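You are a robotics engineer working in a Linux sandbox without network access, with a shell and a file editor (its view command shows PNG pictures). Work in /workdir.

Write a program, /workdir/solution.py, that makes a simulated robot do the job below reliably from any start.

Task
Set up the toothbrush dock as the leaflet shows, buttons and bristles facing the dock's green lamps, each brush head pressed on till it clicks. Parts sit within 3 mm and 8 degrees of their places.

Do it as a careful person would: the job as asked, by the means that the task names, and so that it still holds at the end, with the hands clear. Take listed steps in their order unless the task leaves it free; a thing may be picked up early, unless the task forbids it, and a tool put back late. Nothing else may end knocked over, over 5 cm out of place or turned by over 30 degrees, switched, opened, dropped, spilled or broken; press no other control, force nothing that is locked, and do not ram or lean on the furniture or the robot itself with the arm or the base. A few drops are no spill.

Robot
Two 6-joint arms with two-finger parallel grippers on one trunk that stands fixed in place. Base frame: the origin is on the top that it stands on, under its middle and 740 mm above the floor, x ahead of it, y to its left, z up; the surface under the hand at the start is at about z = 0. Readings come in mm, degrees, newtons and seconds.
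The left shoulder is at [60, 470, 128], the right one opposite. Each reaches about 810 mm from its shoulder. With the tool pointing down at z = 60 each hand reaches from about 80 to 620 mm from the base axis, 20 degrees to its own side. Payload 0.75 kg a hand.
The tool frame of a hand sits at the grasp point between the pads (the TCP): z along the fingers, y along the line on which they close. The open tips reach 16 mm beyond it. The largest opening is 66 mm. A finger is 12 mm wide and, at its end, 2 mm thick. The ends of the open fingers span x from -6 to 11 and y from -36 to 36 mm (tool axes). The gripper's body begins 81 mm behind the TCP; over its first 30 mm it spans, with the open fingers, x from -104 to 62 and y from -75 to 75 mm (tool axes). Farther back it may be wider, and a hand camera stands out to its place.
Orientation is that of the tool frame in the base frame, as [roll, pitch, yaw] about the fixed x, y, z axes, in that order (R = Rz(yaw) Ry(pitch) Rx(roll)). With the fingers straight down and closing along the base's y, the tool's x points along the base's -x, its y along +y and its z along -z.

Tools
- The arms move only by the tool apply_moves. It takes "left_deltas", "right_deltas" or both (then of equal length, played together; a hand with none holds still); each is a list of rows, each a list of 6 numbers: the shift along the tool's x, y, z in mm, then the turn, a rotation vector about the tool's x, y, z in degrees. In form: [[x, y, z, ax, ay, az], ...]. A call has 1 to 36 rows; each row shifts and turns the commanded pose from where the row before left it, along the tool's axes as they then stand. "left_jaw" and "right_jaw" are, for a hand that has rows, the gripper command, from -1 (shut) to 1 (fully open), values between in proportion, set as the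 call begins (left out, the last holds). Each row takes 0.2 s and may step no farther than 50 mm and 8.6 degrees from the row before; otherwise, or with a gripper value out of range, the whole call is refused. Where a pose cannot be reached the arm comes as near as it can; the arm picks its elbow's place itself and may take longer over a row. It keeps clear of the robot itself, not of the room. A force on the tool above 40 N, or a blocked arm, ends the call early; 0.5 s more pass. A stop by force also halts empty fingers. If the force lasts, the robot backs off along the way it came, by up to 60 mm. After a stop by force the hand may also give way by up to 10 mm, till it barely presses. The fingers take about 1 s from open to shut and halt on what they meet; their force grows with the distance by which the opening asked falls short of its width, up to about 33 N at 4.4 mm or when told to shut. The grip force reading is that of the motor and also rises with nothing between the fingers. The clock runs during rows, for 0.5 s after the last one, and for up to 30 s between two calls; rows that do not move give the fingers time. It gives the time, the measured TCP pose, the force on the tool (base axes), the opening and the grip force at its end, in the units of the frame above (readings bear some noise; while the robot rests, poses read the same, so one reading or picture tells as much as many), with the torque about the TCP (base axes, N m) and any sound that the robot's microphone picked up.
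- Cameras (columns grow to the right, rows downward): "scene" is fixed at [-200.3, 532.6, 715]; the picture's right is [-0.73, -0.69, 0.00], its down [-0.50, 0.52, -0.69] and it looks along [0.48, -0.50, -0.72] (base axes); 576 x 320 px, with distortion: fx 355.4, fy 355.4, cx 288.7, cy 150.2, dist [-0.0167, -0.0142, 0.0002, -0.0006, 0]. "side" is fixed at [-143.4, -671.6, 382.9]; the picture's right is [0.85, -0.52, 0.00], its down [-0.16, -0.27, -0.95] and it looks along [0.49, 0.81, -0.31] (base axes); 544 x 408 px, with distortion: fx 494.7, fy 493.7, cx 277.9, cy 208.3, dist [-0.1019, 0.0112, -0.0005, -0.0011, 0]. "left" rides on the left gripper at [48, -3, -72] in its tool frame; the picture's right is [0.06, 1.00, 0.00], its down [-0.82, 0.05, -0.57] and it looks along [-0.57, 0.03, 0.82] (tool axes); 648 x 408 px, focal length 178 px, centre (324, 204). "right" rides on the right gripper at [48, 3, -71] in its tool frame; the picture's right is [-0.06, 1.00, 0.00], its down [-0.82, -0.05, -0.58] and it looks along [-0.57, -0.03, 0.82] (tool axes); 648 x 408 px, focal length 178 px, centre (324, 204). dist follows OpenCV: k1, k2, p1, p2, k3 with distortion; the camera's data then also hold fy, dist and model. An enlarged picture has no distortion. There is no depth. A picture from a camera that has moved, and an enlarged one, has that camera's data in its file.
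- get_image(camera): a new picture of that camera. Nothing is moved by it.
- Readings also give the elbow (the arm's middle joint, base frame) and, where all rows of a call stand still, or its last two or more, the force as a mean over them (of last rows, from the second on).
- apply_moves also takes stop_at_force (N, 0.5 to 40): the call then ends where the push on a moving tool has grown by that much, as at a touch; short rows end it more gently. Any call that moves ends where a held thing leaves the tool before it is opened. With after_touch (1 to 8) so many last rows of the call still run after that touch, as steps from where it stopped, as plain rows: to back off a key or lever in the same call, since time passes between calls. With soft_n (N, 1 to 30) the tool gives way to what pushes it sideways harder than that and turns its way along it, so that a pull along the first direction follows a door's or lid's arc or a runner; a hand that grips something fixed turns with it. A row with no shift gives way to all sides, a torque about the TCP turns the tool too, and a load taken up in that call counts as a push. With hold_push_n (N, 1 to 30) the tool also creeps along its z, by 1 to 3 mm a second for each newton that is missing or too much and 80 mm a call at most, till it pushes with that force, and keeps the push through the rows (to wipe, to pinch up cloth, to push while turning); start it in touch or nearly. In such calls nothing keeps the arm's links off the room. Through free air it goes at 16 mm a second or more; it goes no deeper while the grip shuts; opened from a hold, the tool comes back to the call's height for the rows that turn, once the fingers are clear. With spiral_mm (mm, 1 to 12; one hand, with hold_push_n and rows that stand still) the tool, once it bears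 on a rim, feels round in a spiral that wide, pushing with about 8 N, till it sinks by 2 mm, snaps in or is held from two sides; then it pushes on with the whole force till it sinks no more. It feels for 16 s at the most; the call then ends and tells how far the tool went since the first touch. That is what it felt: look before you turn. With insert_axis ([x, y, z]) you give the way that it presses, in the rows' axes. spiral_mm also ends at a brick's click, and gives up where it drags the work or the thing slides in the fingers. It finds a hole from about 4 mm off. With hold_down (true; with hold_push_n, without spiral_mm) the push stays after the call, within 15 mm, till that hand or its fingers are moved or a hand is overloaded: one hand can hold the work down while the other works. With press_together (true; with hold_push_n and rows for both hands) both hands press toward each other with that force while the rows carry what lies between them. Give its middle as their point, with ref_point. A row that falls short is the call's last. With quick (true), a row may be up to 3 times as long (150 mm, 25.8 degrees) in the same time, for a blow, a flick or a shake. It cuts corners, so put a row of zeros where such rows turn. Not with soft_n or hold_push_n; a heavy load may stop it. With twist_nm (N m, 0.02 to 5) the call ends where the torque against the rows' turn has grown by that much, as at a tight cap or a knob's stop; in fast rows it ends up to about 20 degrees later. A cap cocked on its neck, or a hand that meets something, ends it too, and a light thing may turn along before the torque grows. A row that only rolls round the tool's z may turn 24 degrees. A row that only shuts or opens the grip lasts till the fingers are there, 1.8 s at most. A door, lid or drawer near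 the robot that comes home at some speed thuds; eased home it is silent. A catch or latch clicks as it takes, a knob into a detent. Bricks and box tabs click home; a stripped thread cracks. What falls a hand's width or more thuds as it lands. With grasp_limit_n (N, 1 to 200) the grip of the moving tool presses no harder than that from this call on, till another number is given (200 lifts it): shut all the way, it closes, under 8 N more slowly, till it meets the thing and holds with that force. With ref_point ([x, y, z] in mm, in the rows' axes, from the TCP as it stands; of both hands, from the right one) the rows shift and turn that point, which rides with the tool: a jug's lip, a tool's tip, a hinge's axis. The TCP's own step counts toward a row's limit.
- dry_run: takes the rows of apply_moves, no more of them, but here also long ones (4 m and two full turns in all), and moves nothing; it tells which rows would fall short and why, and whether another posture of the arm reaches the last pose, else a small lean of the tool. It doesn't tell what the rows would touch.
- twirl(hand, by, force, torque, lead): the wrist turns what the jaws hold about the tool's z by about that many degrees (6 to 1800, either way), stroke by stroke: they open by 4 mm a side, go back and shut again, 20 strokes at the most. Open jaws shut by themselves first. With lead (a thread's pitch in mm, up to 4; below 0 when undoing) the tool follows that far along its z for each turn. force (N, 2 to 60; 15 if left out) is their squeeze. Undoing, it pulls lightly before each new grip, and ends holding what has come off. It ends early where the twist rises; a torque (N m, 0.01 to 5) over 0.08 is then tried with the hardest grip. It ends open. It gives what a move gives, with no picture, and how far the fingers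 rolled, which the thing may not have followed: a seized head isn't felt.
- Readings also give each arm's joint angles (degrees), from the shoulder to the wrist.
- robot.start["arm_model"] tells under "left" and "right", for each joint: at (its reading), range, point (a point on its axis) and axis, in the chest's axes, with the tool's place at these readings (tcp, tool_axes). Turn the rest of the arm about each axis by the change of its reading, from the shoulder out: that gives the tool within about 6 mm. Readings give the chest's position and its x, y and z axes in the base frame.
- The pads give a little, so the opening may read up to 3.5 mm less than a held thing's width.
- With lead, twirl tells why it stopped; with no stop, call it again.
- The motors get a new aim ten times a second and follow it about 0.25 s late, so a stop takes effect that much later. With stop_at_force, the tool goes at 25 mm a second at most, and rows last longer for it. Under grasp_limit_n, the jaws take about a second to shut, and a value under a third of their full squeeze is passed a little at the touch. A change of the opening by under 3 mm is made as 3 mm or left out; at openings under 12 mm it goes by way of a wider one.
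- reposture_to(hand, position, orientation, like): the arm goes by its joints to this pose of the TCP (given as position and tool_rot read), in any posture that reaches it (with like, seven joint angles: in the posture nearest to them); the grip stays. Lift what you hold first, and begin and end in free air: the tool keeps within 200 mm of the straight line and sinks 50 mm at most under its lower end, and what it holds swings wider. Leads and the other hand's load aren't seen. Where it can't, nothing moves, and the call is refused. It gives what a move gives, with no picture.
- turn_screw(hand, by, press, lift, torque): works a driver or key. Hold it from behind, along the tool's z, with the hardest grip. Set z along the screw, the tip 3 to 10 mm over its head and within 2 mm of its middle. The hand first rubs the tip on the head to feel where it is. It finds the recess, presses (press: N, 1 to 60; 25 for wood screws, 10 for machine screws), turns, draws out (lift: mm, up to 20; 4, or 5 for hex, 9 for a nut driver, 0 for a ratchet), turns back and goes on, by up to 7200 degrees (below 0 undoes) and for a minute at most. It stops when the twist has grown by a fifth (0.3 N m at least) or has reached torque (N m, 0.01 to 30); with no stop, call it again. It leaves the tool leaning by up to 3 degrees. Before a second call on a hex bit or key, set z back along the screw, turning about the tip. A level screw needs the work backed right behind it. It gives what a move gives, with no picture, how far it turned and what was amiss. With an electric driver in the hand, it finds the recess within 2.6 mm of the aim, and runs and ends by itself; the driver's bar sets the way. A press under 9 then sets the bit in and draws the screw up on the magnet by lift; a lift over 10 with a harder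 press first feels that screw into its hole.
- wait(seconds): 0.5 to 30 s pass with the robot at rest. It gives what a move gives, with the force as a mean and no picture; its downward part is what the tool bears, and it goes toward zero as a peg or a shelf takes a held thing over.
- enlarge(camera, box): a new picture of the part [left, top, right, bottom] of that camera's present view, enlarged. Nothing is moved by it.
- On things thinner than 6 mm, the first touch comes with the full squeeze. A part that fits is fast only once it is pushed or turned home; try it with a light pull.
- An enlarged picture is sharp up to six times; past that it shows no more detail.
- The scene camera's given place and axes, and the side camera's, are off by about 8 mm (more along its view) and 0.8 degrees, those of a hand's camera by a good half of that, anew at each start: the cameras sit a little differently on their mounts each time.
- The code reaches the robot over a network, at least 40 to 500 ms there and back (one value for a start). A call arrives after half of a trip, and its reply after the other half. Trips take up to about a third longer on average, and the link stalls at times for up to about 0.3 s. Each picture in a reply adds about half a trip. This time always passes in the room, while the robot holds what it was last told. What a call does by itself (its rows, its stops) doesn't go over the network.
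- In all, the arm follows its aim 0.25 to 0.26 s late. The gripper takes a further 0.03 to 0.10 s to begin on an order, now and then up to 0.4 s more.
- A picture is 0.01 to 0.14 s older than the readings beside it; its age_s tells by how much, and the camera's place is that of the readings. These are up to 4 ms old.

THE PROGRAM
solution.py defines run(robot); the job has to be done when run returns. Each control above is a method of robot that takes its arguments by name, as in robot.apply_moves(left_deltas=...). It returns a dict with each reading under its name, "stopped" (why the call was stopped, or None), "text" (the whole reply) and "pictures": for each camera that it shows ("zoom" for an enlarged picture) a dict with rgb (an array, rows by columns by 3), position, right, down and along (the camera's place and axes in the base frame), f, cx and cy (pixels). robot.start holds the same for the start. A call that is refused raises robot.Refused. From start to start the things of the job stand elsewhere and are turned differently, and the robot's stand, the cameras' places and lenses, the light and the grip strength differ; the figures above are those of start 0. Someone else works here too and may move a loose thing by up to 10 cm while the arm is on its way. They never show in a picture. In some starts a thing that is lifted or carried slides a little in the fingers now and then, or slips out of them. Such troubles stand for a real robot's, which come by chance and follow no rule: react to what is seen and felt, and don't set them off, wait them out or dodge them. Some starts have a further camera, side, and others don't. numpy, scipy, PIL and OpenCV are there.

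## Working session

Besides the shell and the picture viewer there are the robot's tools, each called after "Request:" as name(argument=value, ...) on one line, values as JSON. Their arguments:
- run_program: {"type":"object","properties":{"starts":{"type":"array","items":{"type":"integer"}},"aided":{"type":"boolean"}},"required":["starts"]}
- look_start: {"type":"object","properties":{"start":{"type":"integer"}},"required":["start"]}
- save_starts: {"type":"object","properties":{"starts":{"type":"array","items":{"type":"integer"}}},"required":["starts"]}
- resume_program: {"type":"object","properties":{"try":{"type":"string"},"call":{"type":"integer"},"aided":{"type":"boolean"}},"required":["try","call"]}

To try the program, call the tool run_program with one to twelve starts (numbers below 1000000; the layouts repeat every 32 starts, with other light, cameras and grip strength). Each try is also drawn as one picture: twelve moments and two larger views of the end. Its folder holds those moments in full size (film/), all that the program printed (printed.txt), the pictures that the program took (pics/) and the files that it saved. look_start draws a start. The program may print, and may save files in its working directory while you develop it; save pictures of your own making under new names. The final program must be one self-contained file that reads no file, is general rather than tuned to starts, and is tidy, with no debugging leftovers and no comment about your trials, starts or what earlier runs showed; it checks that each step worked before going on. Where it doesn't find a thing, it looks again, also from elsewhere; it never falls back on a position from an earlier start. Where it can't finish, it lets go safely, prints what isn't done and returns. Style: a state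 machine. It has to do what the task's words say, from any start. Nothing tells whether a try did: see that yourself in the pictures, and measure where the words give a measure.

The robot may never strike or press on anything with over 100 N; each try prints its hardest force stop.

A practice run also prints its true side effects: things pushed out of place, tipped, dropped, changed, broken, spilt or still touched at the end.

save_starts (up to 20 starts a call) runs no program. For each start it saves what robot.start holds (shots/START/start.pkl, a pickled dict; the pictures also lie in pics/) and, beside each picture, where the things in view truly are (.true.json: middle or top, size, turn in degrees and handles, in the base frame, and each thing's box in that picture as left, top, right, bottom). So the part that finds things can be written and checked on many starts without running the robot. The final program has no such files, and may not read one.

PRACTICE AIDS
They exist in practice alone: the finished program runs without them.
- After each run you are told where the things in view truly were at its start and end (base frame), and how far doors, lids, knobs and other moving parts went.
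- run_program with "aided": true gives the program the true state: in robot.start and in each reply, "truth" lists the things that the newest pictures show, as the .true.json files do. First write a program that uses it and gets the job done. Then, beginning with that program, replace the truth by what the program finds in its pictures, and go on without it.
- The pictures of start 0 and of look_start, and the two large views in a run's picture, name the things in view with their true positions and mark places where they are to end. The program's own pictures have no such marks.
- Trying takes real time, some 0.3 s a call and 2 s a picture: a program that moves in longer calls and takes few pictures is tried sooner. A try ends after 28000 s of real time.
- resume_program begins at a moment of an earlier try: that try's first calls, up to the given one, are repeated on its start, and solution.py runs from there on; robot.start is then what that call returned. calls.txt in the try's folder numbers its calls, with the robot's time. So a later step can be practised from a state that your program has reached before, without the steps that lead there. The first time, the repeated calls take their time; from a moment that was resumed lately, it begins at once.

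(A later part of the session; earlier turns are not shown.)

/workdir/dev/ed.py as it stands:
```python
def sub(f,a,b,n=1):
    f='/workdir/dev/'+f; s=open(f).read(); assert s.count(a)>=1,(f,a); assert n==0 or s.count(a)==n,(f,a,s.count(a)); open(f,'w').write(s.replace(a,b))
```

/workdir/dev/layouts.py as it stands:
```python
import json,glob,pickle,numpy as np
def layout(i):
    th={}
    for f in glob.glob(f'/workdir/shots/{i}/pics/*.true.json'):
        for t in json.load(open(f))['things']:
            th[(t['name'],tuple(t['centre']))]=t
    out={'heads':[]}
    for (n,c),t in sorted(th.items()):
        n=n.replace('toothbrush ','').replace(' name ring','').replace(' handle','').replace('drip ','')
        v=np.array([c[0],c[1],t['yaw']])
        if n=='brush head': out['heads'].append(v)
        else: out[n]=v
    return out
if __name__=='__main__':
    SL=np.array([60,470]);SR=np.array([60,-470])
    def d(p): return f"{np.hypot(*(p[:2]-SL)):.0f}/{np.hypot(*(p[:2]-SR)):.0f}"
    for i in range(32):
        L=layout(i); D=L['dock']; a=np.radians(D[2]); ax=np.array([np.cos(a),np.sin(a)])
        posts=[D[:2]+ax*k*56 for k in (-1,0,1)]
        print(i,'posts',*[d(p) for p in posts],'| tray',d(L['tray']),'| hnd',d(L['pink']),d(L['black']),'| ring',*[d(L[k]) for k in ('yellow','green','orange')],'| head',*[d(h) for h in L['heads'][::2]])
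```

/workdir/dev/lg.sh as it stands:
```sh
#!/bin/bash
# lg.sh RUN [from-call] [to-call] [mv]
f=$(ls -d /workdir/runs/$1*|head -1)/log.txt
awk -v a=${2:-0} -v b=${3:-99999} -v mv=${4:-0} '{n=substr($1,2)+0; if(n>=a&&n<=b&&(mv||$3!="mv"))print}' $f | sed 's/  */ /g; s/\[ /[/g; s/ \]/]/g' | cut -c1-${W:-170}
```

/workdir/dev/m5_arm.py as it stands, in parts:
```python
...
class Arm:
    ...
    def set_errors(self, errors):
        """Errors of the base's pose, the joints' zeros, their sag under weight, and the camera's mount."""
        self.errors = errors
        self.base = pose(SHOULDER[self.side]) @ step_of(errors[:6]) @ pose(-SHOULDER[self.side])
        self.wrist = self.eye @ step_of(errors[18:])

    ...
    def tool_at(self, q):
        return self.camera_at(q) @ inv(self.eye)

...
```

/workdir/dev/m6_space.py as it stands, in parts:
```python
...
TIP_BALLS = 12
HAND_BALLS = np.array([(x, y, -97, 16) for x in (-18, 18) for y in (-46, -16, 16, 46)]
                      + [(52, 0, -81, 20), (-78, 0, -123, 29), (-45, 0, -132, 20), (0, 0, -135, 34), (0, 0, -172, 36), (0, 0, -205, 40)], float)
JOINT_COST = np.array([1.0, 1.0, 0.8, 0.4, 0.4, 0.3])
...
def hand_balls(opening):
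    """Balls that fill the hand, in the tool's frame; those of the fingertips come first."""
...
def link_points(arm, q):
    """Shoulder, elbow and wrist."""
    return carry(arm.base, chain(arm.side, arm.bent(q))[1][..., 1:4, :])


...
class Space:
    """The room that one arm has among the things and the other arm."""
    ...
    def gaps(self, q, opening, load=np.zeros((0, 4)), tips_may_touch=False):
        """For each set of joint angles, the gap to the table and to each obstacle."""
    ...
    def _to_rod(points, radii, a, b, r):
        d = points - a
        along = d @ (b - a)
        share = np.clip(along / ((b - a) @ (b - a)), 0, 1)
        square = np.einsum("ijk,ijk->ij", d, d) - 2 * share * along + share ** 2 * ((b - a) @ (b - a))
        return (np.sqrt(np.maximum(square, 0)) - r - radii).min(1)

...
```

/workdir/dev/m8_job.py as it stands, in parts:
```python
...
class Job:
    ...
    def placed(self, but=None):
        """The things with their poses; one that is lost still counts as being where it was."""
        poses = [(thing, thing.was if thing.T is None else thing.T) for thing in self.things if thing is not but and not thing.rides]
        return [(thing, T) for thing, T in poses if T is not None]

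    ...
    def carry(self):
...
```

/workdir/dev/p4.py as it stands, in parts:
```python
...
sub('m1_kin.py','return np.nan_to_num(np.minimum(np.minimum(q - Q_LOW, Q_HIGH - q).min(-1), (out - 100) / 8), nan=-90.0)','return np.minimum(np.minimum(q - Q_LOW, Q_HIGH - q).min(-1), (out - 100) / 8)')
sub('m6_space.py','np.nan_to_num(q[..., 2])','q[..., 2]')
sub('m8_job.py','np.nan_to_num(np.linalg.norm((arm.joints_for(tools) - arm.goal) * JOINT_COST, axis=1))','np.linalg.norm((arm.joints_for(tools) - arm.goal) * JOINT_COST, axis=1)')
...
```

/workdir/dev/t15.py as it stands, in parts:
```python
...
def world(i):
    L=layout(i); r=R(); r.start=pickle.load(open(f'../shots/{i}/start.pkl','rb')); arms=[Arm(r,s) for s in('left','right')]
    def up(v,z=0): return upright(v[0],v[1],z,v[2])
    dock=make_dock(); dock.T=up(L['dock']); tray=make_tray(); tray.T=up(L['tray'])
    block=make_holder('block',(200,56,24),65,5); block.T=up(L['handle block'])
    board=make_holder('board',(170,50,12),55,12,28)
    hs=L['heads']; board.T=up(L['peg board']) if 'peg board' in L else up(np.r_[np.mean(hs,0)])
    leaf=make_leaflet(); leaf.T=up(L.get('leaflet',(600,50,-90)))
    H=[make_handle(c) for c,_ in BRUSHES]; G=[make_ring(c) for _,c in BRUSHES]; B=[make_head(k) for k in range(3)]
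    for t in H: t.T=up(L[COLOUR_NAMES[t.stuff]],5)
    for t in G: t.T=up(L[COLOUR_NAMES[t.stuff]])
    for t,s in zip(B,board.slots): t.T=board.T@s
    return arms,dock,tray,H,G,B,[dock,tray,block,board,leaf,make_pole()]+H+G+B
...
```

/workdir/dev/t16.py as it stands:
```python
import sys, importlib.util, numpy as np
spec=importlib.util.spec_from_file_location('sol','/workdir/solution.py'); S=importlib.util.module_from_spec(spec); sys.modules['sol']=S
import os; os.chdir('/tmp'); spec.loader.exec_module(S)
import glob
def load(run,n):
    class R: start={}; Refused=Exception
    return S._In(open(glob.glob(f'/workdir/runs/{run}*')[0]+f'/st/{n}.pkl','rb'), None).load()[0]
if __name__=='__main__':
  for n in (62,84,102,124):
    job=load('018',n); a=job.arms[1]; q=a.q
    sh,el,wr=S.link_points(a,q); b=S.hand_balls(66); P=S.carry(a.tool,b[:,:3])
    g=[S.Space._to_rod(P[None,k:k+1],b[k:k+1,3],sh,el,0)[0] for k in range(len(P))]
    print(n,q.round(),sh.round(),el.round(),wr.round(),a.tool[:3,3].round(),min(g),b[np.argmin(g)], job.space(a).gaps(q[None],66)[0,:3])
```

View /tmp/a.png

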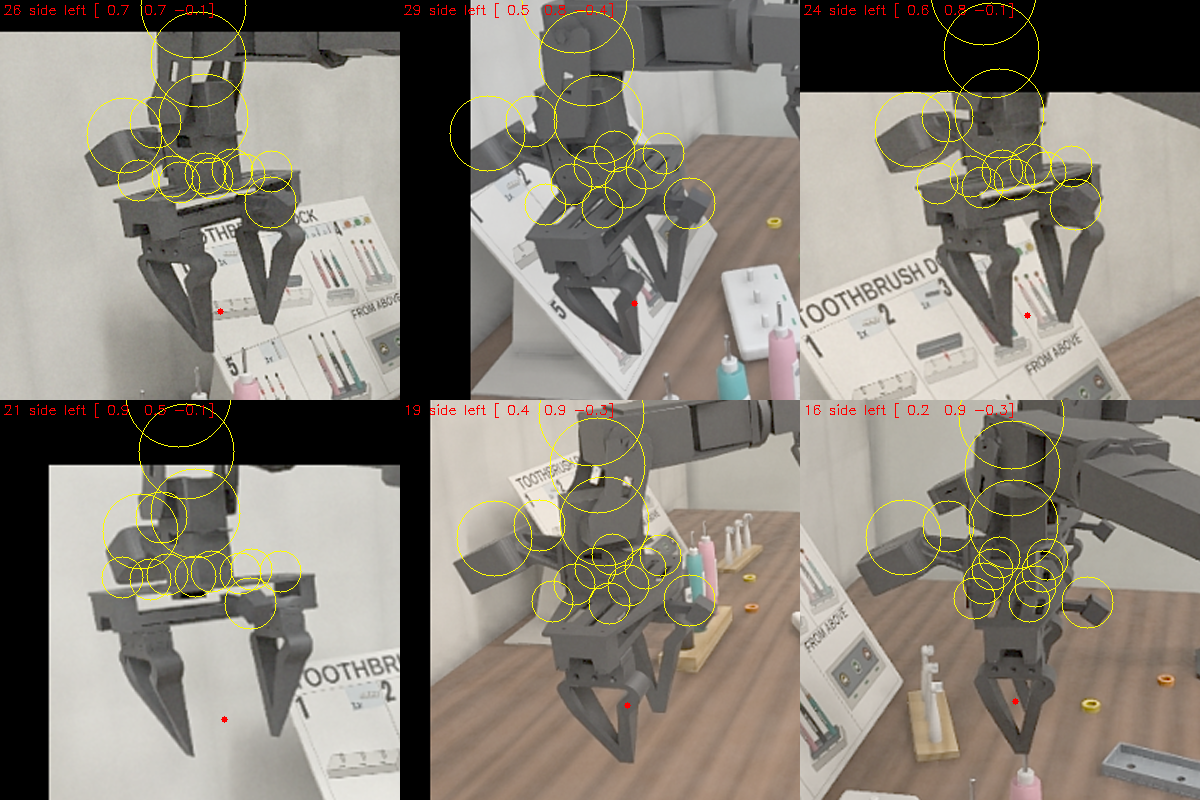

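```bash
cd /workdir/dev && mkdir -p bak6 && cp m*.py dev_trace.py bak6/ && grep -n "def make_holder" -A12 m4_parts.py | head -30 && sed -i "s/    block=make_holder('block',(200,56,24),65,5); block.T/    block,board=make_holders(); block.T/; /board=make_holder('board'/d" t15.py && (time python3 t15.py $(seq 0 15) > /tmp/f0a.txt & python3 t15.py $(seq 16 31) > /tmp/f0b.txt; wait) 2>&1 | tail -5; cat /tmp/f0a.txt /tmp/f0b.txt
```

```text
179:def make_holder(name, size, pitch, level, peg_top=0.0):
180-    holder = Thing(name, "holder", Shape().box(size, (0, 0, size[2] / 2), WOOD, 4, 1.0), WOOD, size, slab_probes(size, size[2]),
181-                   rods=[((k * pitch, 0, 0), (k * pitch, 0, peg_top - 2), 2) for k in (-1, 0, 1) if peg_top])
182-    holder.slots = [pose((k * pitch, 0, level)) for k in (-1, 0, 1)]
183-    return holder
184-
185-
186:def make_holders():
187-    return make_holder("handle block", (200, 56, 24), 65, 5), make_holder("peg board", (170, 50, 12), 55, 12, 28)
188-
189-
190-def make_leaflet():
191-    face = pose((0, -48, 132.5), spin(0, 90 - np.degrees(np.arctan2(96, 265))))
192-    shape = Shape().patch((420, 282), face, WHITE, 8).solid(np.array([(x, y, z) for x in (-210, 210) for y, z in ((-95, 0), (96, 0), (0, 264))]))
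193-    x, y = mesh(np.linspace(-198, 198, 9), (-130, -90, -30, 40))
194-    inner = carry(face, np.column_stack([x, y, 0 * x]))
195-    x, y = np.hstack([mesh(np.linspace(-200, 200, 9), [-162]), mesh((-232, 232), (-135, -115, -95, -70))])
196-    boxes = [(face @ pose((0, 0, -10)), np.array([210, 141, 10])), (pose((0, 48, 132.5)), np.array([210, 48, 132.5]))]
197-    return Thing("leaflet", "leaflet", shape, WHITE, (420, 193, 265), (inner, carry(face, np.column_stack([x, y, 0 * x]))), boxes)
198-

real	0m42.925s
user	0m39.373s
sys	0m3.220s
0 l10(15) l0(3) l0(3) l10(4) r20(5) r35(13) r20(8) r28(9) l20(6) r20(5) 1s
1 l41(35) l0(3) l0(3) l0(3) l0(4) l35(14) r28(10) r28(10) r10(3) r0(13)>l10(2) 3s
2 l10(12) l10(3) l0(3) l0(29)>l35(18) l28(10) l0(2) l20(7) r0(13)>l10(2) r0(11)>l0(1) r0(15)>l20(5) 4s
3 l28(19) l10(4) l35(24) l0(3) NONE NONE r41(19) r0(13)>l10(2) r0(15)>l20(5) r0(11)>l0(1) 3s
4 l20(19) l0(3) l10(5) l0(3) r28(9) l20(9) l10(3) r0(12)>l0(2) r35(13) r0(11)>l0(1) 3s
5 l0(11) l0(3) l0(3) l10(4) r28(9) r10(3) l20(7) r0(12)>l0(1) r28(9) r10(14)>l10(2) 2s
6 l0(11) l0(3) l20(22)>l0(5) l10(15)>l0(3) r0(2) r10(2) r10(3) r10(4) r10(3) r20(8) 2s
7 l10(12) l0(3) l0(3) l0(3) r0(12)>l0(2) l0(2) r0(12)>l0(2) l28(8) l20(5) r0(11)>l0(1) 2s
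8 l20(23) l0(3) l0(3) l0(3) l10(5) l20(8) l0(2) r0(12)>l0(1) l20(5) r0(12)>l0(1) 2s
9 l0(11) l0(2) l0(3) l0(3) r20(7) r0(12)>l0(2) l10(2) r0(12)>l0(1) r0(11)>l0(1) r20(6) 2s
10 r10(13) l0(14)>r10(3) l0(16)>r10(5) l0(14)>r0(3) r10(2) r10(3) r0(2) r10(2) r10(4) r0(1) 3s
11 l0(11) l0(3) l0(3) l0(3) r0(12)>l0(2) l0(2) l10(3) r0(12)>l0(1) r0(12)>l10(2) r0(11)>l0(1) 3s
12 l20(38)>r10(16) l0(14)>r10(3) l20(13) l0(14)>r10(3) r10(3) r10(3) r10(2) r10(4) r10(4) r10(3) 4s
13 l0(12) l20(6) l0(5) l0(14)>r0(3) l20(5) r10(2) r0(2) r10(2) r20(5) r0(1) 1s
14 l0(12) l10(3) l0(3) l10(5) l0(2) l0(2) l10(2) r0(12)>l0(2) r28(9) r0(13)>l10(3) 2s
15 l0(12) l0(3) l10(34)>r41(21) l10(4) r20(7) r28(11) l10(2) r0(12)>l0(2) r0(15)>l10(5) r0(11)>l0(1) 4s
16 r35(24) l28(16) l0(24)>r35(13) l20(6) l28(9) r35(13) r10(16)>l20(5) r0(22)>l35(12) r0(26)>r41(16) r0(16)>l20(6) 7s
17 NONE l20(9) l0(4) NONE r20(19)>l20(5) NONE l28(11) l35(13) l20(5) r0(30)>l35(20) 2s
18 l35(30) l0(3) l0(3) l0(3) l20(7) r41(20) l0(2) r0(12)>l0(1) l20(7) r20(5) 2s
19 l0(11) l0(3) l10(20)>l10(6) l0(3) r10(3) r10(4) l0(2) r20(12) r20(6) r0(12)>l0(1) 3s
20 l0(12) l0(3) l0(3) l0(3) l0(2) l10(5) l0(2) r0(12)>l0(1) l28(9) r0(12)>l0(2) 2s
21 l20(16) l0(3) l0(3) l0(3) l10(5) l20(8) r20(5) l20(7) l20(5) r28(9) 1s
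22 l10(13) l10(5) l0(3) l41(29) l20(6) l28(9) l28(9) l28(9) l20(5) r0(21)>l28(11) 2s
23 l0(11) l0(3) r20(18)>l0(3) r28(10) r0(2) r20(5) r0(2) r10(3) r20(5) r0(2) 1s
24 l0(11) l0(3) l0(3) l0(3) r0(13)>l0(2) l20(6) r28(9) l28(10) l20(5) r0(12)>l0(1) 2s
25 l35(53)>l10(13) l10(4) l10(8) l0(3) r20(8) r35(26) l0(2) r0(13)>l10(3) r10(17)>l10(6) r0(11)>l0(1) 3s
26 l0(11) l0(3) l0(3) l0(3) l10(2) l20(7) l0(2) r0(12)>l0(1) l20(7) r0(11)>l0(1) 2s
27 l0(11) l0(3) l0(3) l0(5) r10(3) r41(20) r10(4) l28(11) r28(12) r20(8) 2s
28 l0(11) l0(3) l0(3) l10(4) l0(2) r10(3) l28(11) r0(12)>l0(1) r20(5) r0(13)>l10(3) 2s
29 l10(16) l0(3) l0(3) l0(3) l0(2) r0(12)>l0(2) r28(9) r0(12)>l0(1) l20(5) r0(12)>l10(2) 3s
30 l10(19) l0(3) l0(3) l0(3) l0(2) l20(5) r35(13) r0(12)>l0(1) r10(13)>l0(2) r0(12)>l0(2) 4s
31 l0(11) l0(3) l0(3) l0(3) l10(3) l0(2) r0(13)>l0(2) l10(4) l10(4) r0(12)>l0(1) 2s
```

```bash
cd /workdir/dev && cat > /tmp/x.py <<'EOF'
from ed import sub
sub('m6_space.py','''HAND_BALLS = np.array([(x, y, -97, 16) for x in (-18, 18) for y in (-46, -16, 16, 46)]
                      + [(52, 0, -81, 20), (-78, 0, -123, 29), (-45, 0, -132, 20), (0, 0, -135, 34), (0, 0, -172, 36), (0, 0, -205, 40)], float)''',
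'''HAND_BALLS = np.array([(x, y, -97, 17) for x in (-10, 10) for y in (-59, -35, -12, 12, 35, 59)] + [(-36, y, -98, 18) for y in (-14, 14)]
                      + [(52, 0, -81, 20), (-58, 0, -108, 23), (-78, 0, -123, 29), (-45, 0, -132, 20), (0, 0, -135, 34), (0, 0, -172, 36), (0, 0, -205, 40)], float)''')
EOF
PYTHONPATH=. python3 /tmp/x.py; (python3 t15.py $(seq 0 15) > /tmp/f1a.txt & python3 t15.py $(seq 16 31) > /tmp/f1b.txt; wait); cat /tmp/f0a.txt /tmp/f0b.txt | sed 's/ [0-9]*s$//' > /tmp/f0; cat /tmp/f1a.txt /tmp/f1b.txt | sed 's/ [0-9]*s$//' > /tmp/f1; python3 - <<'EOF'
import re
for a,b in zip(open('/tmp/f0'),open('/tmp/f1')):
    a,b=a.split(),b.split()
    c=lambda s:sum(map(int,re.findall(r'\((\d+)',s))) if 'NONE' not in s else 99
    d=[(i,x,y) for i,(x,y) in enumerate(zip(a,b)) if abs(c(x)-c(y))>2 or c(y)==99]
    if d: print(a[0],*[f'{i}:{x}->{y}' for i,x,y in d])
EOF
```

```text
3 5:NONE->NONE 6:NONE->NONE
17 1:NONE->NONE 4:NONE->NONE 6:NONE->NONE
25 6:r35(26)->r28(19)
```

```bash
cd /workdir/dev && python3 build.py >/dev/null && cat > t49.py <<'EOF'
from t16 import *
globals().update({k:v for k,v in vars(S).items() if not k.startswith('__')})
for run,n in (('032_start24',551),('032_start24',561),('032_start24',621),('032_start24',632),('032_start21',600),('032_start21',611),('032_start25',277),('032_start25',287)):
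    job=load(run,n); arm=job.plan.arm
    print(run,n,Space(arm,None,job.placed()).gaps(arm.q[None],arm.opening,tips_may_touch=True).min().round(1))
EOF
python3 t49.py; python3 -c "
from layouts import layout
for i in (3,17,25,16,22): print(i,{k:(v if k!='heads' else [tuple(map(int,h)) for h in v]) for k,v in layout(i).items()})
" | sed 's/array//g; s/\.0//g; s/\. *,/,/g; s/  */ /g'
```

```text
032_start24 551 0.0
032_start24 561 -0.7
032_start24 621 -0.1
032_start24 632 -1.7
032_start21 600 -1.8
032_start21 611 -0.8
032_start25 277 -1.8
032_start25 287 -0.8
3 {'heads': [(193, -246, -90), (193, -191, -90), (193, -136, -90)], 'black': ([ 254, 400, -133.]), 'tray': ([ 11, 271, -168.]), 'green': ([-80, 76, 158.]), 'handle block': ([ 231, 339, -111.]), 'orange': ([ 1, -159, 128.]), 'peg board': ([ 195, -191, -90.]), 'pink': ([208, 278, -97.]), 'teal': ([ 231, 339, -103.]), 'dock': ([181, 71, 14.]), 'yellow': ([-144, -42, 60.])}
17 {'heads': [(242, -243, -97), (249, -188, -97), (255, -134, -97)], 'black': ([225, 390, -77.]), 'tray': ([-102, 254, -151.]), 'green': ([ 69, -271, -16.]), 'handle block': ([262, 337, -55.]), 'leaflet': ([472, 92, -91.]), 'orange': ([ 185, -43, -167.]), 'peg board': ([ 250, -188, -97.]), 'pink': ([299, 283, -41.]), 'teal': ([262, 337, -47.]), 'dock': ([ 110, 126, -178.]), 'yellow': ([ -37, -207, -47.])}
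25 {'heads': [(154, -102, -72), (171, -154, -72), (188, -207, -72)], 'black': ([276, 415, -82.]), 'tray': ([-10, 246, 109.]), 'green': ([ 409, -209, -96.]), 'handle block': ([308, 358, -60.]), 'leaflet': ([550, 158, -90.]), 'orange': ([295, -23, 167.]), 'peg board': ([ 173, -154, -72.]), 'pink': ([340, 302, -46.]), 'teal': ([308, 358, -52.]), 'dock': ([166, 84, 75.]), 'yellow': ([ 71, -90, -170.])}
16 {'heads': [(480, -181, -70), (499, -233, -70), (517, -285, -70)], 'black': ([ 391, 218, -140.]), 'tray': ([ 190, -148, -19.]), 'green': ([337, -51, 133.]), 'handle block': ([ 360, 160, -118.]), 'leaflet': ([ 671, -139, -91.]), 'orange': ([ 206, -405, 128.]), 'peg board': ([ 501, -232, -70.]), 'pink': ([ 329, 103, -104.]), 'teal': ([ 360, 160, -110.]), 'dock': ([505, 56, 90.]), 'yellow': ([ 304, -311, 120.])}
22 {'heads': [(256, -194, -113), (277, -143, -113), (298, -93, -113)], 'black': ([392, 273, -99.]), 'tray': ([ 276, 421, -123.]), 'green': ([ 130, -5, -154.]), 'handle block': ([407, 210, -77.]), 'leaflet': ([607, 88, -96.]), 'orange': ([440, 11, 99.]), 'peg board': ([ 278, -144, -113.]), 'pink': ([422, 147, -63.]), 'teal': ([407, 210, -69.]), 'dock': ([ 125, 156, -179.]), 'yellow': ([ 442, -100, 170.])}
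```

Request:
look_start(start=17)

```text
t: 0.0
left_position: [318.7, 432.2, 295.1]
left_tool_rot: [179.9, -0.7, -180.0]
left_force: [0.2, -0.6, 0.0]
left_moment: [0.02, -0.02, 0.0]
left_gripper_width: 65.9
left_grip_force: 0.1
left_joint angles: [8.4, -16.8, 0.0, 94.8, 0.0, 102.7, 8.3]
left_elbow: [31.0, 474.1, 431.9]
right_position: [289.3, 0.1, 216.5]
right_tool_rot: [-179.1, -0.4, -179.9]
right_force: [-0.2, 0.3, -0.7]
right_moment: [0.02, 0.01, -0.04]
right_gripper_width: 65.9
right_grip_force: 0.0
right_joint angles: [64.0, 42.4, 0.0, 26.8, 0.0, 111.8, 63.8]
right_elbow: [168.1, -248.9, 309.8]
chest position: [-0.1, -0.1, 127.9]
chest axes: [[1.0, 0.0, 0.0], [0.0, 1.0, 0.0], [0.0, 0.0, 1.0]]
pictures: runs/033_start17/pics/000_scene.png, runs/033_start17/pics/000_right.png, runs/033_start17/pics/000_left.png, runs/033_start17/pics/000_side.png
```

View /workdir/runs/033_start17/pics/000_side.png

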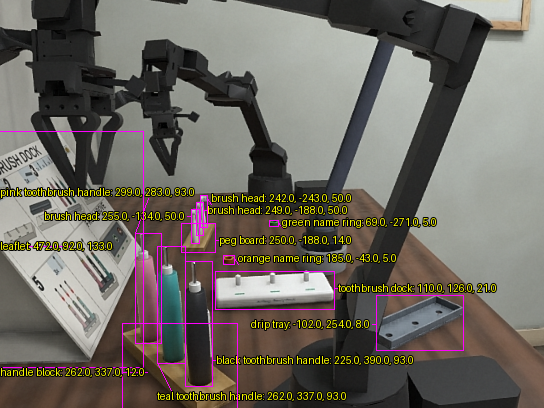

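```bash
cd /workdir/dev && sed -n 95,187p m1_kin.py; python3 - <<'EOF'
import pickle
s=pickle.load(open('/workdir/shots/17/start.pkl','rb'))
for j in s['arm_model']['left']['joints'] if 'joints' in s['arm_model']['left'] else s['arm_model']['left']: print(j)
EOF
```

```text
def tool_down(heading, tilt=0.0):
    """Fingers down, camera side towards `heading`; a positive tilt swings the fingers to the camera side."""
    return spin(2, heading) @ spin(0, 180.0) @ spin(1, tilt)


def adjoint(T):
    """Carries a small step given in the axes of T into the axes of the frame that T is given in."""
    R, (x, y, z) = T[:3, :3], T[:3, 3]
    A = np.zeros((6, 6))
    A[:3, :3] = A[3:, 3:] = R
    A[:3, 3:] = np.radians(np.array([[0, -z, y], [z, 0, -x], [-y, x, 0]]) @ R)
    return A


def spread_of(*sigmas):
    return np.diag(np.square(np.array(sigmas, float)))


def moved_spread(T, cov):
    A = adjoint(T)
    return A @ cov @ A.T


def mesh(*axes):
    """All combinations of the values on each axis, one flat array an axis."""
    return [a.ravel() for a in np.meshgrid(*[np.asarray(a, float) for a in axes], indexing="ij")]


# ---------------------------------------------------------------- arm kinematics

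SHOULDER = {"left": np.array([60.0, 470.0, 128.0]), "right": np.array([60.0, -470.0, 128.0])}
UPPER_ARM, ELBOW_OFFSET, FOREARM, HAND = 300.0, 59.55, 300.0, 199.7
Q_LOW = np.array([-76.0, -70.0, 14.0, -120.0, 14.0, -172.0])
Q_HIGH = np.array([76.0, 68.0, 160.0, 120.0, 124.0, 172.0])


def chain(side, q):
    """Tool pose, a point on each joint's axis, and the axes, for joint angles in degrees."""
    q = np.asarray(q, float)
    R, p = np.broadcast_to(np.eye(3), q.shape[:-1] + (3, 3)), np.broadcast_to(SHOULDER[side], q.shape[:-1] + (3,))
    points, axes = [], []
    links = ((0, 0, 0), (ELBOW_OFFSET, 0, UPPER_ARM), (0, 0, FOREARM), (0, 0, 0), (0, 0, 0), (0, 0, HAND))
    for joint, (axis, link) in enumerate(zip((2, 1, 1, 2, 1, 2), links)):
        points.append(p)
        axes.append(R[..., axis])
        R = R @ spin(axis, q[..., joint])
        p = p + R @ np.array(link, float)
    return pose(p, R), np.stack(points, -2), np.stack(axes, -2)


def fk(side, q):
    return chain(side, q)[0]


def jacobian(side, q, point):
    """Shift (mm) and turn (degrees) of a point that rides on the tool, in base axes, per degree of each joint."""
    _, points, axes = chain(side, q)
    return np.vstack([np.radians(np.cross(axes, point - points)).T, axes.T])


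def ik(side, T):
    """Joint angles with the elbow up and the wrist bent down; beyond the arm's length, the elbow comes out past its limit."""
    w = T[..., :3, 3] - HAND * T[..., :3, 2] - SHOULDER[side]
    upper = np.hypot(UPPER_ARM, ELBOW_OFFSET)
    span = np.clip(np.linalg.norm(w, axis=-1), 30, upper + FOREARM - 1e-6)
    slope = np.arctan2(np.hypot(w[..., 0], w[..., 1]), w[..., 2])
    first = slope - np.arccos((upper ** 2 + span ** 2 - FOREARM ** 2) / (2 * upper * span))
    second = slope + np.arccos((FOREARM ** 2 + span ** 2 - upper ** 2) / (2 * FOREARM * span))
    turn, lift = np.arctan2(w[..., 1], w[..., 0]), first - np.arctan2(ELBOW_OFFSET, UPPER_ARM)
    M = spin(1, -np.degrees(second)) @ spin(2, -np.degrees(turn)) @ T[..., :3, :3]
    return np.degrees(np.stack([turn, lift, second - lift, np.arctan2(M[..., 1, 2], M[..., 0, 2]),
                                np.arccos(np.clip(M[..., 2, 2], -1, 1)), np.arctan2(M[..., 2, 1], -M[..., 2, 0])], -1))


def joint_room(q):
    """Degrees left to the nearest working limit of a joint, or till the wrist is too near the turret's axis."""
    lift, fore = np.radians(q[..., 1]), np.radians(q[..., 1] + q[..., 2])
    out = UPPER_ARM * np.sin(lift) + ELBOW_OFFSET * np.cos(lift) + FOREARM * np.sin(fore)
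    return np.minimum(np.minimum(q - Q_LOW, Q_HIGH - q).min(-1), (out - 100) / 8)


def weight_torques(side, q):
    """Rough torque (N m) of the arm's own weight about each joint."""
    T, points, axes = chain(side, q)
    torque = np.zeros(np.shape(q))
    for mass, centre, joints in ((0.8, points[..., 1:3, :].mean(-2), 2), (0.7, points[..., 2:4, :].mean(-2), 3),
                                 (0.9, T[..., :3, 3] - 115 * T[..., :3, 2], 6)):
        lever = centre[..., None, :] - points[..., :joints, :]
        torque[..., :joints] += (np.cross(lever, -0.00981 * mass * UP) * axes[..., :joints, :]).sum(-1)
    return torque


at
range
point
axis
slides
tcp
tool_axes
```

```bash
cd /workdir/dev && python3 - <<'EOF'
import pickle,numpy as np
s=pickle.load(open('/workdir/shots/17/start.pkl','rb'))
m=s['arm_model']['left']
print(m['range'], m['slides'])
EOF
sed -n 1,60p probe2.py; ls /workdir/runs | head -40 | tr '\n' ' '
```

```text
[[-175.0, 175.0], [-104.0, 70.0], [0.0, 0.0], [2.0, 178.0], [-175.0, 175.0], [-105.0, 126.0], [-175.0, 175.0]] [False, False, False, False, False, False, False]

import pickle, time, os
np.set_printoptions(precision=2,suppress=True,linewidth=200)
LOG=open('log.txt','w')
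def log(*a): print(*a,file=LOG,flush=True)
REC=[]
def read(r,h): return pose(r[h+'_position'],Rotation.from_euler('xyz',r[h+'_tool_rot'],degrees=True).as_matrix())
def proj(p,X):
    d=np.atleast_2d(X)-p['position']; z=d@p['along']
    return np.column_stack([p['cx']+p['f']*(d@p['right'])/z,p['cy']+p['f']*(d@p['down'])/z])
class P:
    def __init__(s,robot):
        s.r=robot; s.last=robot.start; s.cmd={h:ik(h,read(robot.start,h)) for h in('left','right')}
    def goq(s,h,q,jaw=None,hold=0,tag='',step=30,**k):
        q0=s.cmd[h]; n=1
        while True:
            Ts=[fk(h,q0+(q-q0)*i/n) for i in range(n+1)]
            rows=np.array([six(inv(a)@b) for a,b in zip(Ts,Ts[1:])])
            if np.linalg.norm(rows[:,:3],axis=1).max()<step and np.linalg.norm(rows[:,3:],axis=1).max()<8.3: break
            n+=1+n//5
        rows=rows.tolist()+[[0]*6]*hold
        if jaw is not None:k[h+'_jaw']=jaw
        for i in range(0,len(rows),36): r=s.r.apply_moves(**{h+'_deltas':rows[i:i+36]},**k)
        s.last=r; s.cmd[h]=np.array(q); qm=ik(h,read(r,h))
        if r['stopped'] or 'out of reach' in r['text']: s.cmd[h]=qm; log('RESYNC')
        log(tag,h[0],r['t'],'q',q,'err',qm-q,'F',r[h+'_force'],r[h+'_gripper_width'],r['stopped'] or '')
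        REC.append(dict(tag=tag,h=h,q=np.array(q),r={k:v for k,v in r.items() if k!='pictures'}))
        return r
    def go(s,h,p,R,**k):
        q=ik(h,pose(p,R)); assert joint_room(q)>0,(p,q)
        return s.goq(h,q,**k)
    def pic(s,cam,box=None,tag=''):
        r=s.r.get_image(camera=cam) if box is None else s.r.enlarge(camera=cam,box=[float(x) for x in box])
        p=r['pictures']['zoom' if box is not None else cam]
        REC.append(dict(tag=tag,pic=p,cam=cam,box=box,cmd=dict(s.cmd),r={k:v for k,v in s.last.items() if k!='pictures'},truth=r.get('truth')))
        return p
    def zoom(s,h,X,pad=14,tag=''):
        p0=s.r.start['pictures'][h]
        if h in s.cmd:
            C=read(s.last,h)@inv(read(s.r.start,h))
            p=dict(p0,position=carry(C,p0['position']),**{k:C[:3,:3]@p0[k] for k in('right','down','along')})
        else: p=p0
        H,W=p0['rgb'].shape[:2]
        uv=proj(p,X); lo=uv.min(0)-pad; hi=uv.max(0)+pad; c=(lo+hi)/2
        w=min(W,max(hi[0]-lo[0],(hi[1]-lo[1])*W/H,W/6)); hh=w*H/W
        a=np.clip(c[0]-w/2,0,W-w); b=np.clip(c[1]-hh/2,0,H-hh)
        return s.pic(h,[a,b,a+w,b+hh],tag)
    def save(s): pickle.dump(dict(rec=REC,start=s.r.start),open('rec.pkl','wb'))
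def thing(r,name): 
    t=[t for t in r['truth'] if name in t['name']][0]; return upright(t['centre'][0],t['centre'][1],0,t['yaw'])
def corners(sx,sy,z0,z1): return np.array([[a*sx/2,b*sy/2,z] for a in(-1,1) for b in(-1,1) for z in(z0,z1)])
003_start0 004_start19 004_start25 004_start27 004_start30 004_start4 004_start40 004_start57 004_start8 005_start0 006_start0 007_start15 007_start19 007_start6 008_start0 009_start0 010_start0 011_start0 012_start3 013_start0 014_start0 015_start0 016_start0 017_start0 018_start0 019_start0 020_start0 021_start0 021_start4 021_start5 021_start7 022_start0 022_start4 022_start5 022_start7 023_start1 023_start2 023_start5 023_start6 023_start8 
```

```bash
cd /workdir/runs; for d in 012_start3 013_start0 014_start0 015_start0 016_start0 017_start0; do echo == $d; ls $d | tr '\n' ' '; [ -f $d/log.txt ] && (wc -l < $d/log.txt; grep -i -m6 "reach\|itself\|posture\|limit" $d/log.txt | cut -c1-330); done; grep -l "dry_run\|reposture" /workdir/dev/*.py
```

```text
== 012_start3
calls.txt film film.png log.txt pics printed.txt rec.pkl solution.py 26
dry -80 left hand would fall short: row 1 (row 1: the arm would meet the robot's body; short by 16.0 mm and 4.0 degrees; no clear posture reaches the last pose from here; it does with the tool turned by [-3.0, 15.0, 0.0] degrees about the base axes)
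dry -85 left hand would fall short: row 1 (row 1: the arm would meet the robot's body; short by 38.0 mm and 9.0 degrees; no clear posture reaches the last pose from here; it does with the tool turned by [-1.0, 15.0, 0.0] degrees about the base axes)
dry -90 left hand would fall short: row 1 (row 1: the arm would meet the robot's body; short by 60.0 mm and 14.0 degrees; no clear posture reaches the last pose from here; it does with the tool turned by [0.0, 30.0, 0.0] degrees about the base axes)
dry -100 left hand would fall short: row 1 (row 1: the arm would meet the robot's body; short by 102.0 mm and 23.0 degrees; no clear posture reaches the last pose from here)
dry -110 left hand would fall short: row 1 (row 1: the arm would meet the robot's body; short by 143.0 mm and 34.0 degrees; no clear posture reaches the last pose from here)
dry -120 left hand would fall short: row 1 (row 1: the arm would meet the robot's body; short by 183.0 mm and 44.0 degrees; no clear posture reaches the last pose from here)
== 013_start0
calls.txt film film.png fits log.txt pics printed.txt solution.py state_126.pkl 171
[4 t9] INTERRUPTED the place is out of reach
[49 t108]    mv l 25 [105. 556. 333.] err [ 3.01 -0.56  0.01  0.71 -0.32 -4.62] F [0. 0. 2.] w 66.0  left hand out of reach, approached as far as the arm can: row 24 (row 24: the arm would meet the robot's body; short by 6.0 mm and 7.0 degrees)
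[49 t108] INTERRUPTED a pose was out of reach
== 014_start0
calls.txt film film.png log.txt pics pole150.pkl pole190.pkl pole200.pkl printed.txt rec.pkl solution.py 78
[3 t4] 10 180 0 r from 290.0 to 150.0 left hand would fall short: row 19 (row 19: the arm would meet the robot's body; short by 10.0 mm and 0.0 degrees; no clear posture reaches the last pose from here; it does with the tool turned by [-11.0, 11.0, 0.0] degrees about the base axes)
[4 t4] 10 180 25 r from 290.0 to 70.0 left hand would fall short: row 23, 24, 25, 26, 27 (row 23: the arm would meet the robot's body; short by 4.0 mm and 0.0 degrees; no clear posture reaches the last pose from here)
[5 t4] 10 90 -25 r from 290.0 to 130.0 left hand would fall short: row 16, 17, 18, 19, 20, 21 (row 16: the arm would meet the robot's body; short by 4.0 mm and 0.0 degrees; no clear posture reaches the last pose from here)
[6 t4] 10 90 0 r from 290.0 to 150.0 left hand would fall short: row 17, 18, 19 (row 17: the arm would meet the robot's body; short by 12.0 mm and 0.0 degrees; no clear posture reaches the last pose from here; it does with the tool turned by [0.0, 30.0, 0.0] degrees about the base axes)
[7 t4] 10 90 25 r from 290.0 to 130.0 left hand would fall short: row 17, 18, 19, 20, 21 (row 17: the arm would meet the robot's body; short by 11.0 mm and 0.0 degrees; no clear posture reaches the last pose from here)
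[8 t4] 10 -90 -25 r from 290.0 to 130.0 left hand would fall short: row 17, 18, 19, 20, 21 (row 17: the arm would meet the robot's body; short by 11.0 mm and 0.0 degrees; no clear posture reaches the last pose from here)
== 015_start0
calls.txt film film.png fits log.txt pics printed.txt solution.py st 131
== 016_start0
calls.txt film film.png fits log.txt pics printed.txt solution.py st 352
== 017_start0
calls.txt film film.png fits log.txt pics printed.txt solution.py st 544
/workdir/dev/e1.py
/workdir/dev/e5.py
/workdir/dev/e6.py
/workdir/dev/e7.py
/workdir/dev/x2.py
```

```bash
cd /workdir/runs; grep -h "INTERRUPTED\|LOST\|BUG" 03[02]_*/log.txt | sed -E 's/^\[[^]]*\] //' | cut -c1-70 | sort | uniq -c | sort -rn; grep "out of reach, app" 0[23]*/log.txt | grep " mv " | sed -E 's/err.* q /q /; s/F \[.*row [0-9]+: //' | tr -s ' ' | cut -c1-170 | tail -22
```

```text
     15 INTERRUPTED the fingers do not get round the part
     12 INTERRUPTED the part does not go on
      4 LOST dock
      4 INTERRUPTED the part doesn't show in the fingers
      3 LOST black handle
      3 INTERRUPTED the part can't be placed as it is held
      3 INTERRUPTED a pose was out of reach
      2 LOST green ring
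      2 INTERRUPTED stopped in row 8 (left hand): the held thing left the tool
      1 LOST orange ring
      1 LOST drip tray
      1 LOST brush head 3
      1 INTERRUPTED there is no free way
      1 INTERRUPTED stopped in row 8 (right hand): the held thing left the too
      1 INTERRUPTED stopped in row 7 (right hand): the held thing left the too
      1 INTERRUPTED stopped in row 4 (left hand): the held thing left the tool
      1 INTERRUPTED stopped in row 4 (left hand): the force on the tool passed
028_start14/log.txt:[444 t694] mv l 6 [165. 166. 257.] q [-77. -8. 95. 10. 92. 88.] the arm would meet the robot's body; short by 9.0 mm and 1.0 degrees)
028_start14/log.txt:[445 t695] mv l 6 [165. 166. 257.] q [-77. -8. 95. 10. 92. 88.] the arm would meet the robot's body; short by 9.0 mm and 1.0 degrees)
028_start14/log.txt:[446 t696] mv l 6 [165. 166. 257.] q [-77. -9. 95. 10. 92. 88.] the arm would meet the robot's body; short by 8.0 mm and 1.0 degrees)
028_start14/log.txt:[447 t696] mv l 6 [165. 166. 257.] q [-77. -9. 95. 10. 92. 88.] the arm would meet the robot's body; short by 9.0 mm and 1.0 degrees)
028_start14/log.txt:[448 t697] mv l 6 [165. 166. 257.] q [-77. -9. 95. 10. 92. 88.] the arm would meet the robot's body; short by 9.0 mm and 1.0 degrees)
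028_start14/log.txt:[449 t698] mv l 6 [165. 166. 257.] q [-77. -9. 95. 10. 92. 88.] the arm would meet the robot's body; short by 9.0 mm and 1.0 degrees)
028_start14/log.txt:[450 t699] mv l 6 [165. 166. 257.] q [-77. -9. 95. 10. 92. 88.] the arm would meet the robot's body; short by 9.0 mm and 1.0 degrees)
028_start14/log.txt:[451 t699] mv l 6 [165. 166. 257.] q [-77. -9. 95. 10. 92. 88.] the arm would meet the robot's body; short by 9.0 mm and 1.0 degrees)
028_start14/log.txt:[452 t700] mv l 6 [165. 166. 257.] q [-77. -9. 95. 10. 92. 88.] the arm would meet the robot's body; short by 9.0 mm and 1.0 degrees)
028_start14/log.txt:[453 t701] mv l 6 [165. 166. 257.] q [-77. -9. 95. 10. 92. 88.] the arm would meet the robot's body; short by 9.0 mm and 1.0 degrees)
028_start14/log.txt:[454 t702] mv l 6 [165. 166. 257.] q [-77. -9. 95. 10. 92. 88.] the arm would meet the robot's body; short by 9.0 mm and 1.0 degrees)
028_start14/log.txt:[455 t702] mv l 6 [165. 167. 257.] q [-77. -9. 95. 10. 92. 88.] the arm would meet the robot's body; short by 8.0 mm and 1.0 degrees)
028_start14/log.txt:[456 t703] mv l 6 [165. 167. 257.] q [-77. -9. 95. 10. 92. 88.] the arm would meet the robot's body; short by 8.0 mm and 1.0 degrees)
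028_start14/log.txt:[457 t704] mv l 6 [165. 167. 257.] q [-77. -9. 95. 10. 92. 88.] the arm would meet the robot's body; short by 9.0 mm and 1.0 degrees)
028_start14/log.txt:[458 t705] mv l 6 [165. 167. 258.] q [-77. -9. 95. 10. 92. 88.] the arm would meet the robot's body; short by 9.0 mm and 1.0 degrees)
028_start14/log.txt:[459 t705] mv l 6 [165. 167. 258.] q [-77. -9. 95. 10. 92. 88.] the arm would meet the robot's body; short by 8.0 mm and 1.0 degrees)
028_start14/log.txt:[460 t706] mv l 6 [165. 167. 258.] q [-77. -9. 95. 10. 92. 88.] the arm would meet the robot's body; short by 9.0 mm and 1.0 degrees)
028_start14/log.txt:[461 t707] mv l 6 [165. 167. 258.] q [-77. -9. 95. 10. 92. 88.] the arm would meet the robot's body; short by 9.0 mm and 1.0 degrees)
028_start14/log.txt:[463 t709] mv l 8 [165. 167. 258.] q [-77. -9. 95. 11. 92. 88.] the arm would meet the robot's body; short by 11.0 mm and 1.0 degrees)
030_start16/log.txt:[664 t995] mv r 5 [ 212. -399. 45.] q [ 25. -25. 152. -1. 54. -45.] the arm would meet the robot's body; short by 5.0 mm and 0.0 degrees) | head pan, 
032_start16/log.txt:[365 t622] mv r 5 [ 213. -399. 43.] q [ 25. -24. 152. -1. 54. -46.] the arm would meet the robot's body; short by 15.0 mm and 0.0 degrees) | head pan,
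032_start20/log.txt:[83 t190] mv l 5 [230. 402. 37.] q [-22. -19. 150. 3. 52. -73.] the arm would meet the robot's body; short by 8.0 mm and 0.0 degrees)
```

```bash
cd /workdir/dev && cat > t51.py <<'EOF'
from t16 import *
globals().update({k:v for k,v in vars(S).items() if not k.startswith('__')})
job=load('032_start25',268)
for side,q in ((1,[25,-24,152,-1,54,-46]),(0,[-22,-19,150,3,52,-73]),(0,[-58,-10,149,15,56,32]),(0,[-46,-19,153,-2,45,55]),(1,[25,-19,155,-1,45,-45]),(0,[-25,-12,148,-2,45,-161])):
    arm=job.arms[side]; arm.set_errors(0*arm.errors); arm.eye=arm.mount; q=np.array(q,float)
    sp=Space(arm,None,[]); b=hand_balls(40); P=carry(arm.tool_at(q),b[:,:3])
    g=[[Space._to_rod(P[None,k:k+1],b[k:k+1,3],*rod)[0] for k in range(len(P))] for rod in sp.own_base]
    sh,el,wr=link_points(arm,q)
    up=[Space._to_rod(P[None,k:k+1],b[k:k+1,3],sh,el,0)[0] for k in range(len(P))]
    print(q,sp.gaps(q[None],40,tips_may_touch=True).round(),[b[np.argmin(x)] for x in g],'upper',np.min(up).round(),b[np.argmin(up)],'wrist',np.linalg.norm((wr-sh)[:2]).round(),wr[2].round())
EOF
python3 t51.py; W=200 ./lg.sh 032_start20 78 130 | grep -E "PLAN|INTERR"; W=200 ./lg.sh 032_start16 360 400 | grep -E "PLAN|INTERR";  grep -h " mv " /workdir/runs/03[02]*/log.txt | grep -v "out of reach" | python3 -c "
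import sys,re,numpy as np
R=[]
for l in sys.stdin:
    m=re.search(r' q \[([^\]]*)\]',l); q=list(map(float,m.group(1).split()))
    if q[2]>146: R.append(tuple(int(x) for x in q))
print(sorted(set(R),key=lambda q:-q[2])[:40:2])"
```

```text
[ 25. -24. 152.  -1.  54. -46.] [[43. 12. 35.]] [array([  9.25,  37.95, -46.  ,  11.75]), array([ 10.,  59., -97.,  17.])] upper 100.0 [ 10.  59. -97.  17.] wrist 169.0 242.0
[-22. -19. 150.   3.  52. -73.] [[33. 20. 40.]] [array([  9.25,  37.95, -46.  ,  11.75]), array([ 10.,  59., -97.,  17.])] upper 105.0 [ 10.  59. -97.  17.] wrist 185.0 234.0
[-58. -10. 149.  15.  56.  32.] [[16. 13. 51.]] [array([  9.25, -37.95, -46.  ,  11.75]), array([ 10., -59., -97.,  17.])] upper 117.0 [ 10. -59. -97.  17.] wrist 203.0 207.0
[-46. -19. 153.  -2.  45.  55.] [[22. 18. 44.]] [array([ 10., -59., -97.,  17.]), array([ 10., -59., -97.,  17.])] upper 110.0 [ 10. -59. -97.  17.] wrist 174.0 223.0
[ 25. -19. 155.  -1.  45. -45.] [[15.  9. 39.]] [array([  9.25,  37.95, -46.  ,  11.75]), array([ 10.,  59., -97.,  17.])] upper 105.0 [ 10.  59. -97.  17.] wrist 167.0 215.0
[ -25.  -12.  148.   -2.   45. -161.] [[17. 22. 37.]] [array([ -78.,    0., -123.,   29.]), array([ -78.,    0., -123.,   29.])] upper 102.0 [ -78.    0. -123.   29.] wrist 204.0 218.0
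[79 t181] PLAN drip tray left cost 11.8 lean 0 q [-22. -16. 152. 3. 47. -72.] spot None
[83 t190] INTERRUPTED a pose was out of reach
[84 t193] PLAN drip tray left cost 12.4 lean 0 q [-18. -15. 151. 3. 47. 112.] spot None
[115 t244] PLAN black handle left cost 2.6 lean 0 q [-0. 6. 102. 2. 74. 59.] spot None
[362 t615] PLAN orange ring right cost 15.7 lean 0 q [25. -19. 155. -1. 46. -45.] spot [275. -105. 0. 0. 0. 0.]
[365 t622] INTERRUPTED a pose was out of reach
[366 t624] PLAN orange ring right cost 15.7 lean 0 q [23. -19. 155. -1. 46. 43.] spot [275. -105. 0. 0. 0. 0.]
[386 t653] PLAN orange ring left cost 5.1 lean 20 q [-65. 51. 52. -16. 65. 53.] spot None
[(23, -19, 155, -1, 46, 43), (23, -19, 154, -1, 46, 43), (23, -20, 154, 0, 49, 43), (23, -19, 154, -1, 46, 42), (23, -22, 154, -1, 50, 42), (-30, -17, 154, 22, 38, -76), (-25, -20, 153, 2, 44, -49), (68, -14, 153, 30, 44, 68), (-18, -15, 151, 2, 46, 112), (-18, -17, 150, 3, 50, 112), (-18, -15, 150, 3, 47, 112), (-34, -13, 149, 2, 45, -148), (58, -13, 149, 14, 46, -83), (58, -13, 149, 14, 44, -83), (-34, -13, 149, 2, 45, -147), (26, -29, 148, -1, 63, -44), (-30, -12, 148, 3, 44, -150), (23, -29, 148, -1, 63, 43), (-25, -12, 148, -2, 45, -162), (-30, -28, 148, 17, 54, -69)]
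```

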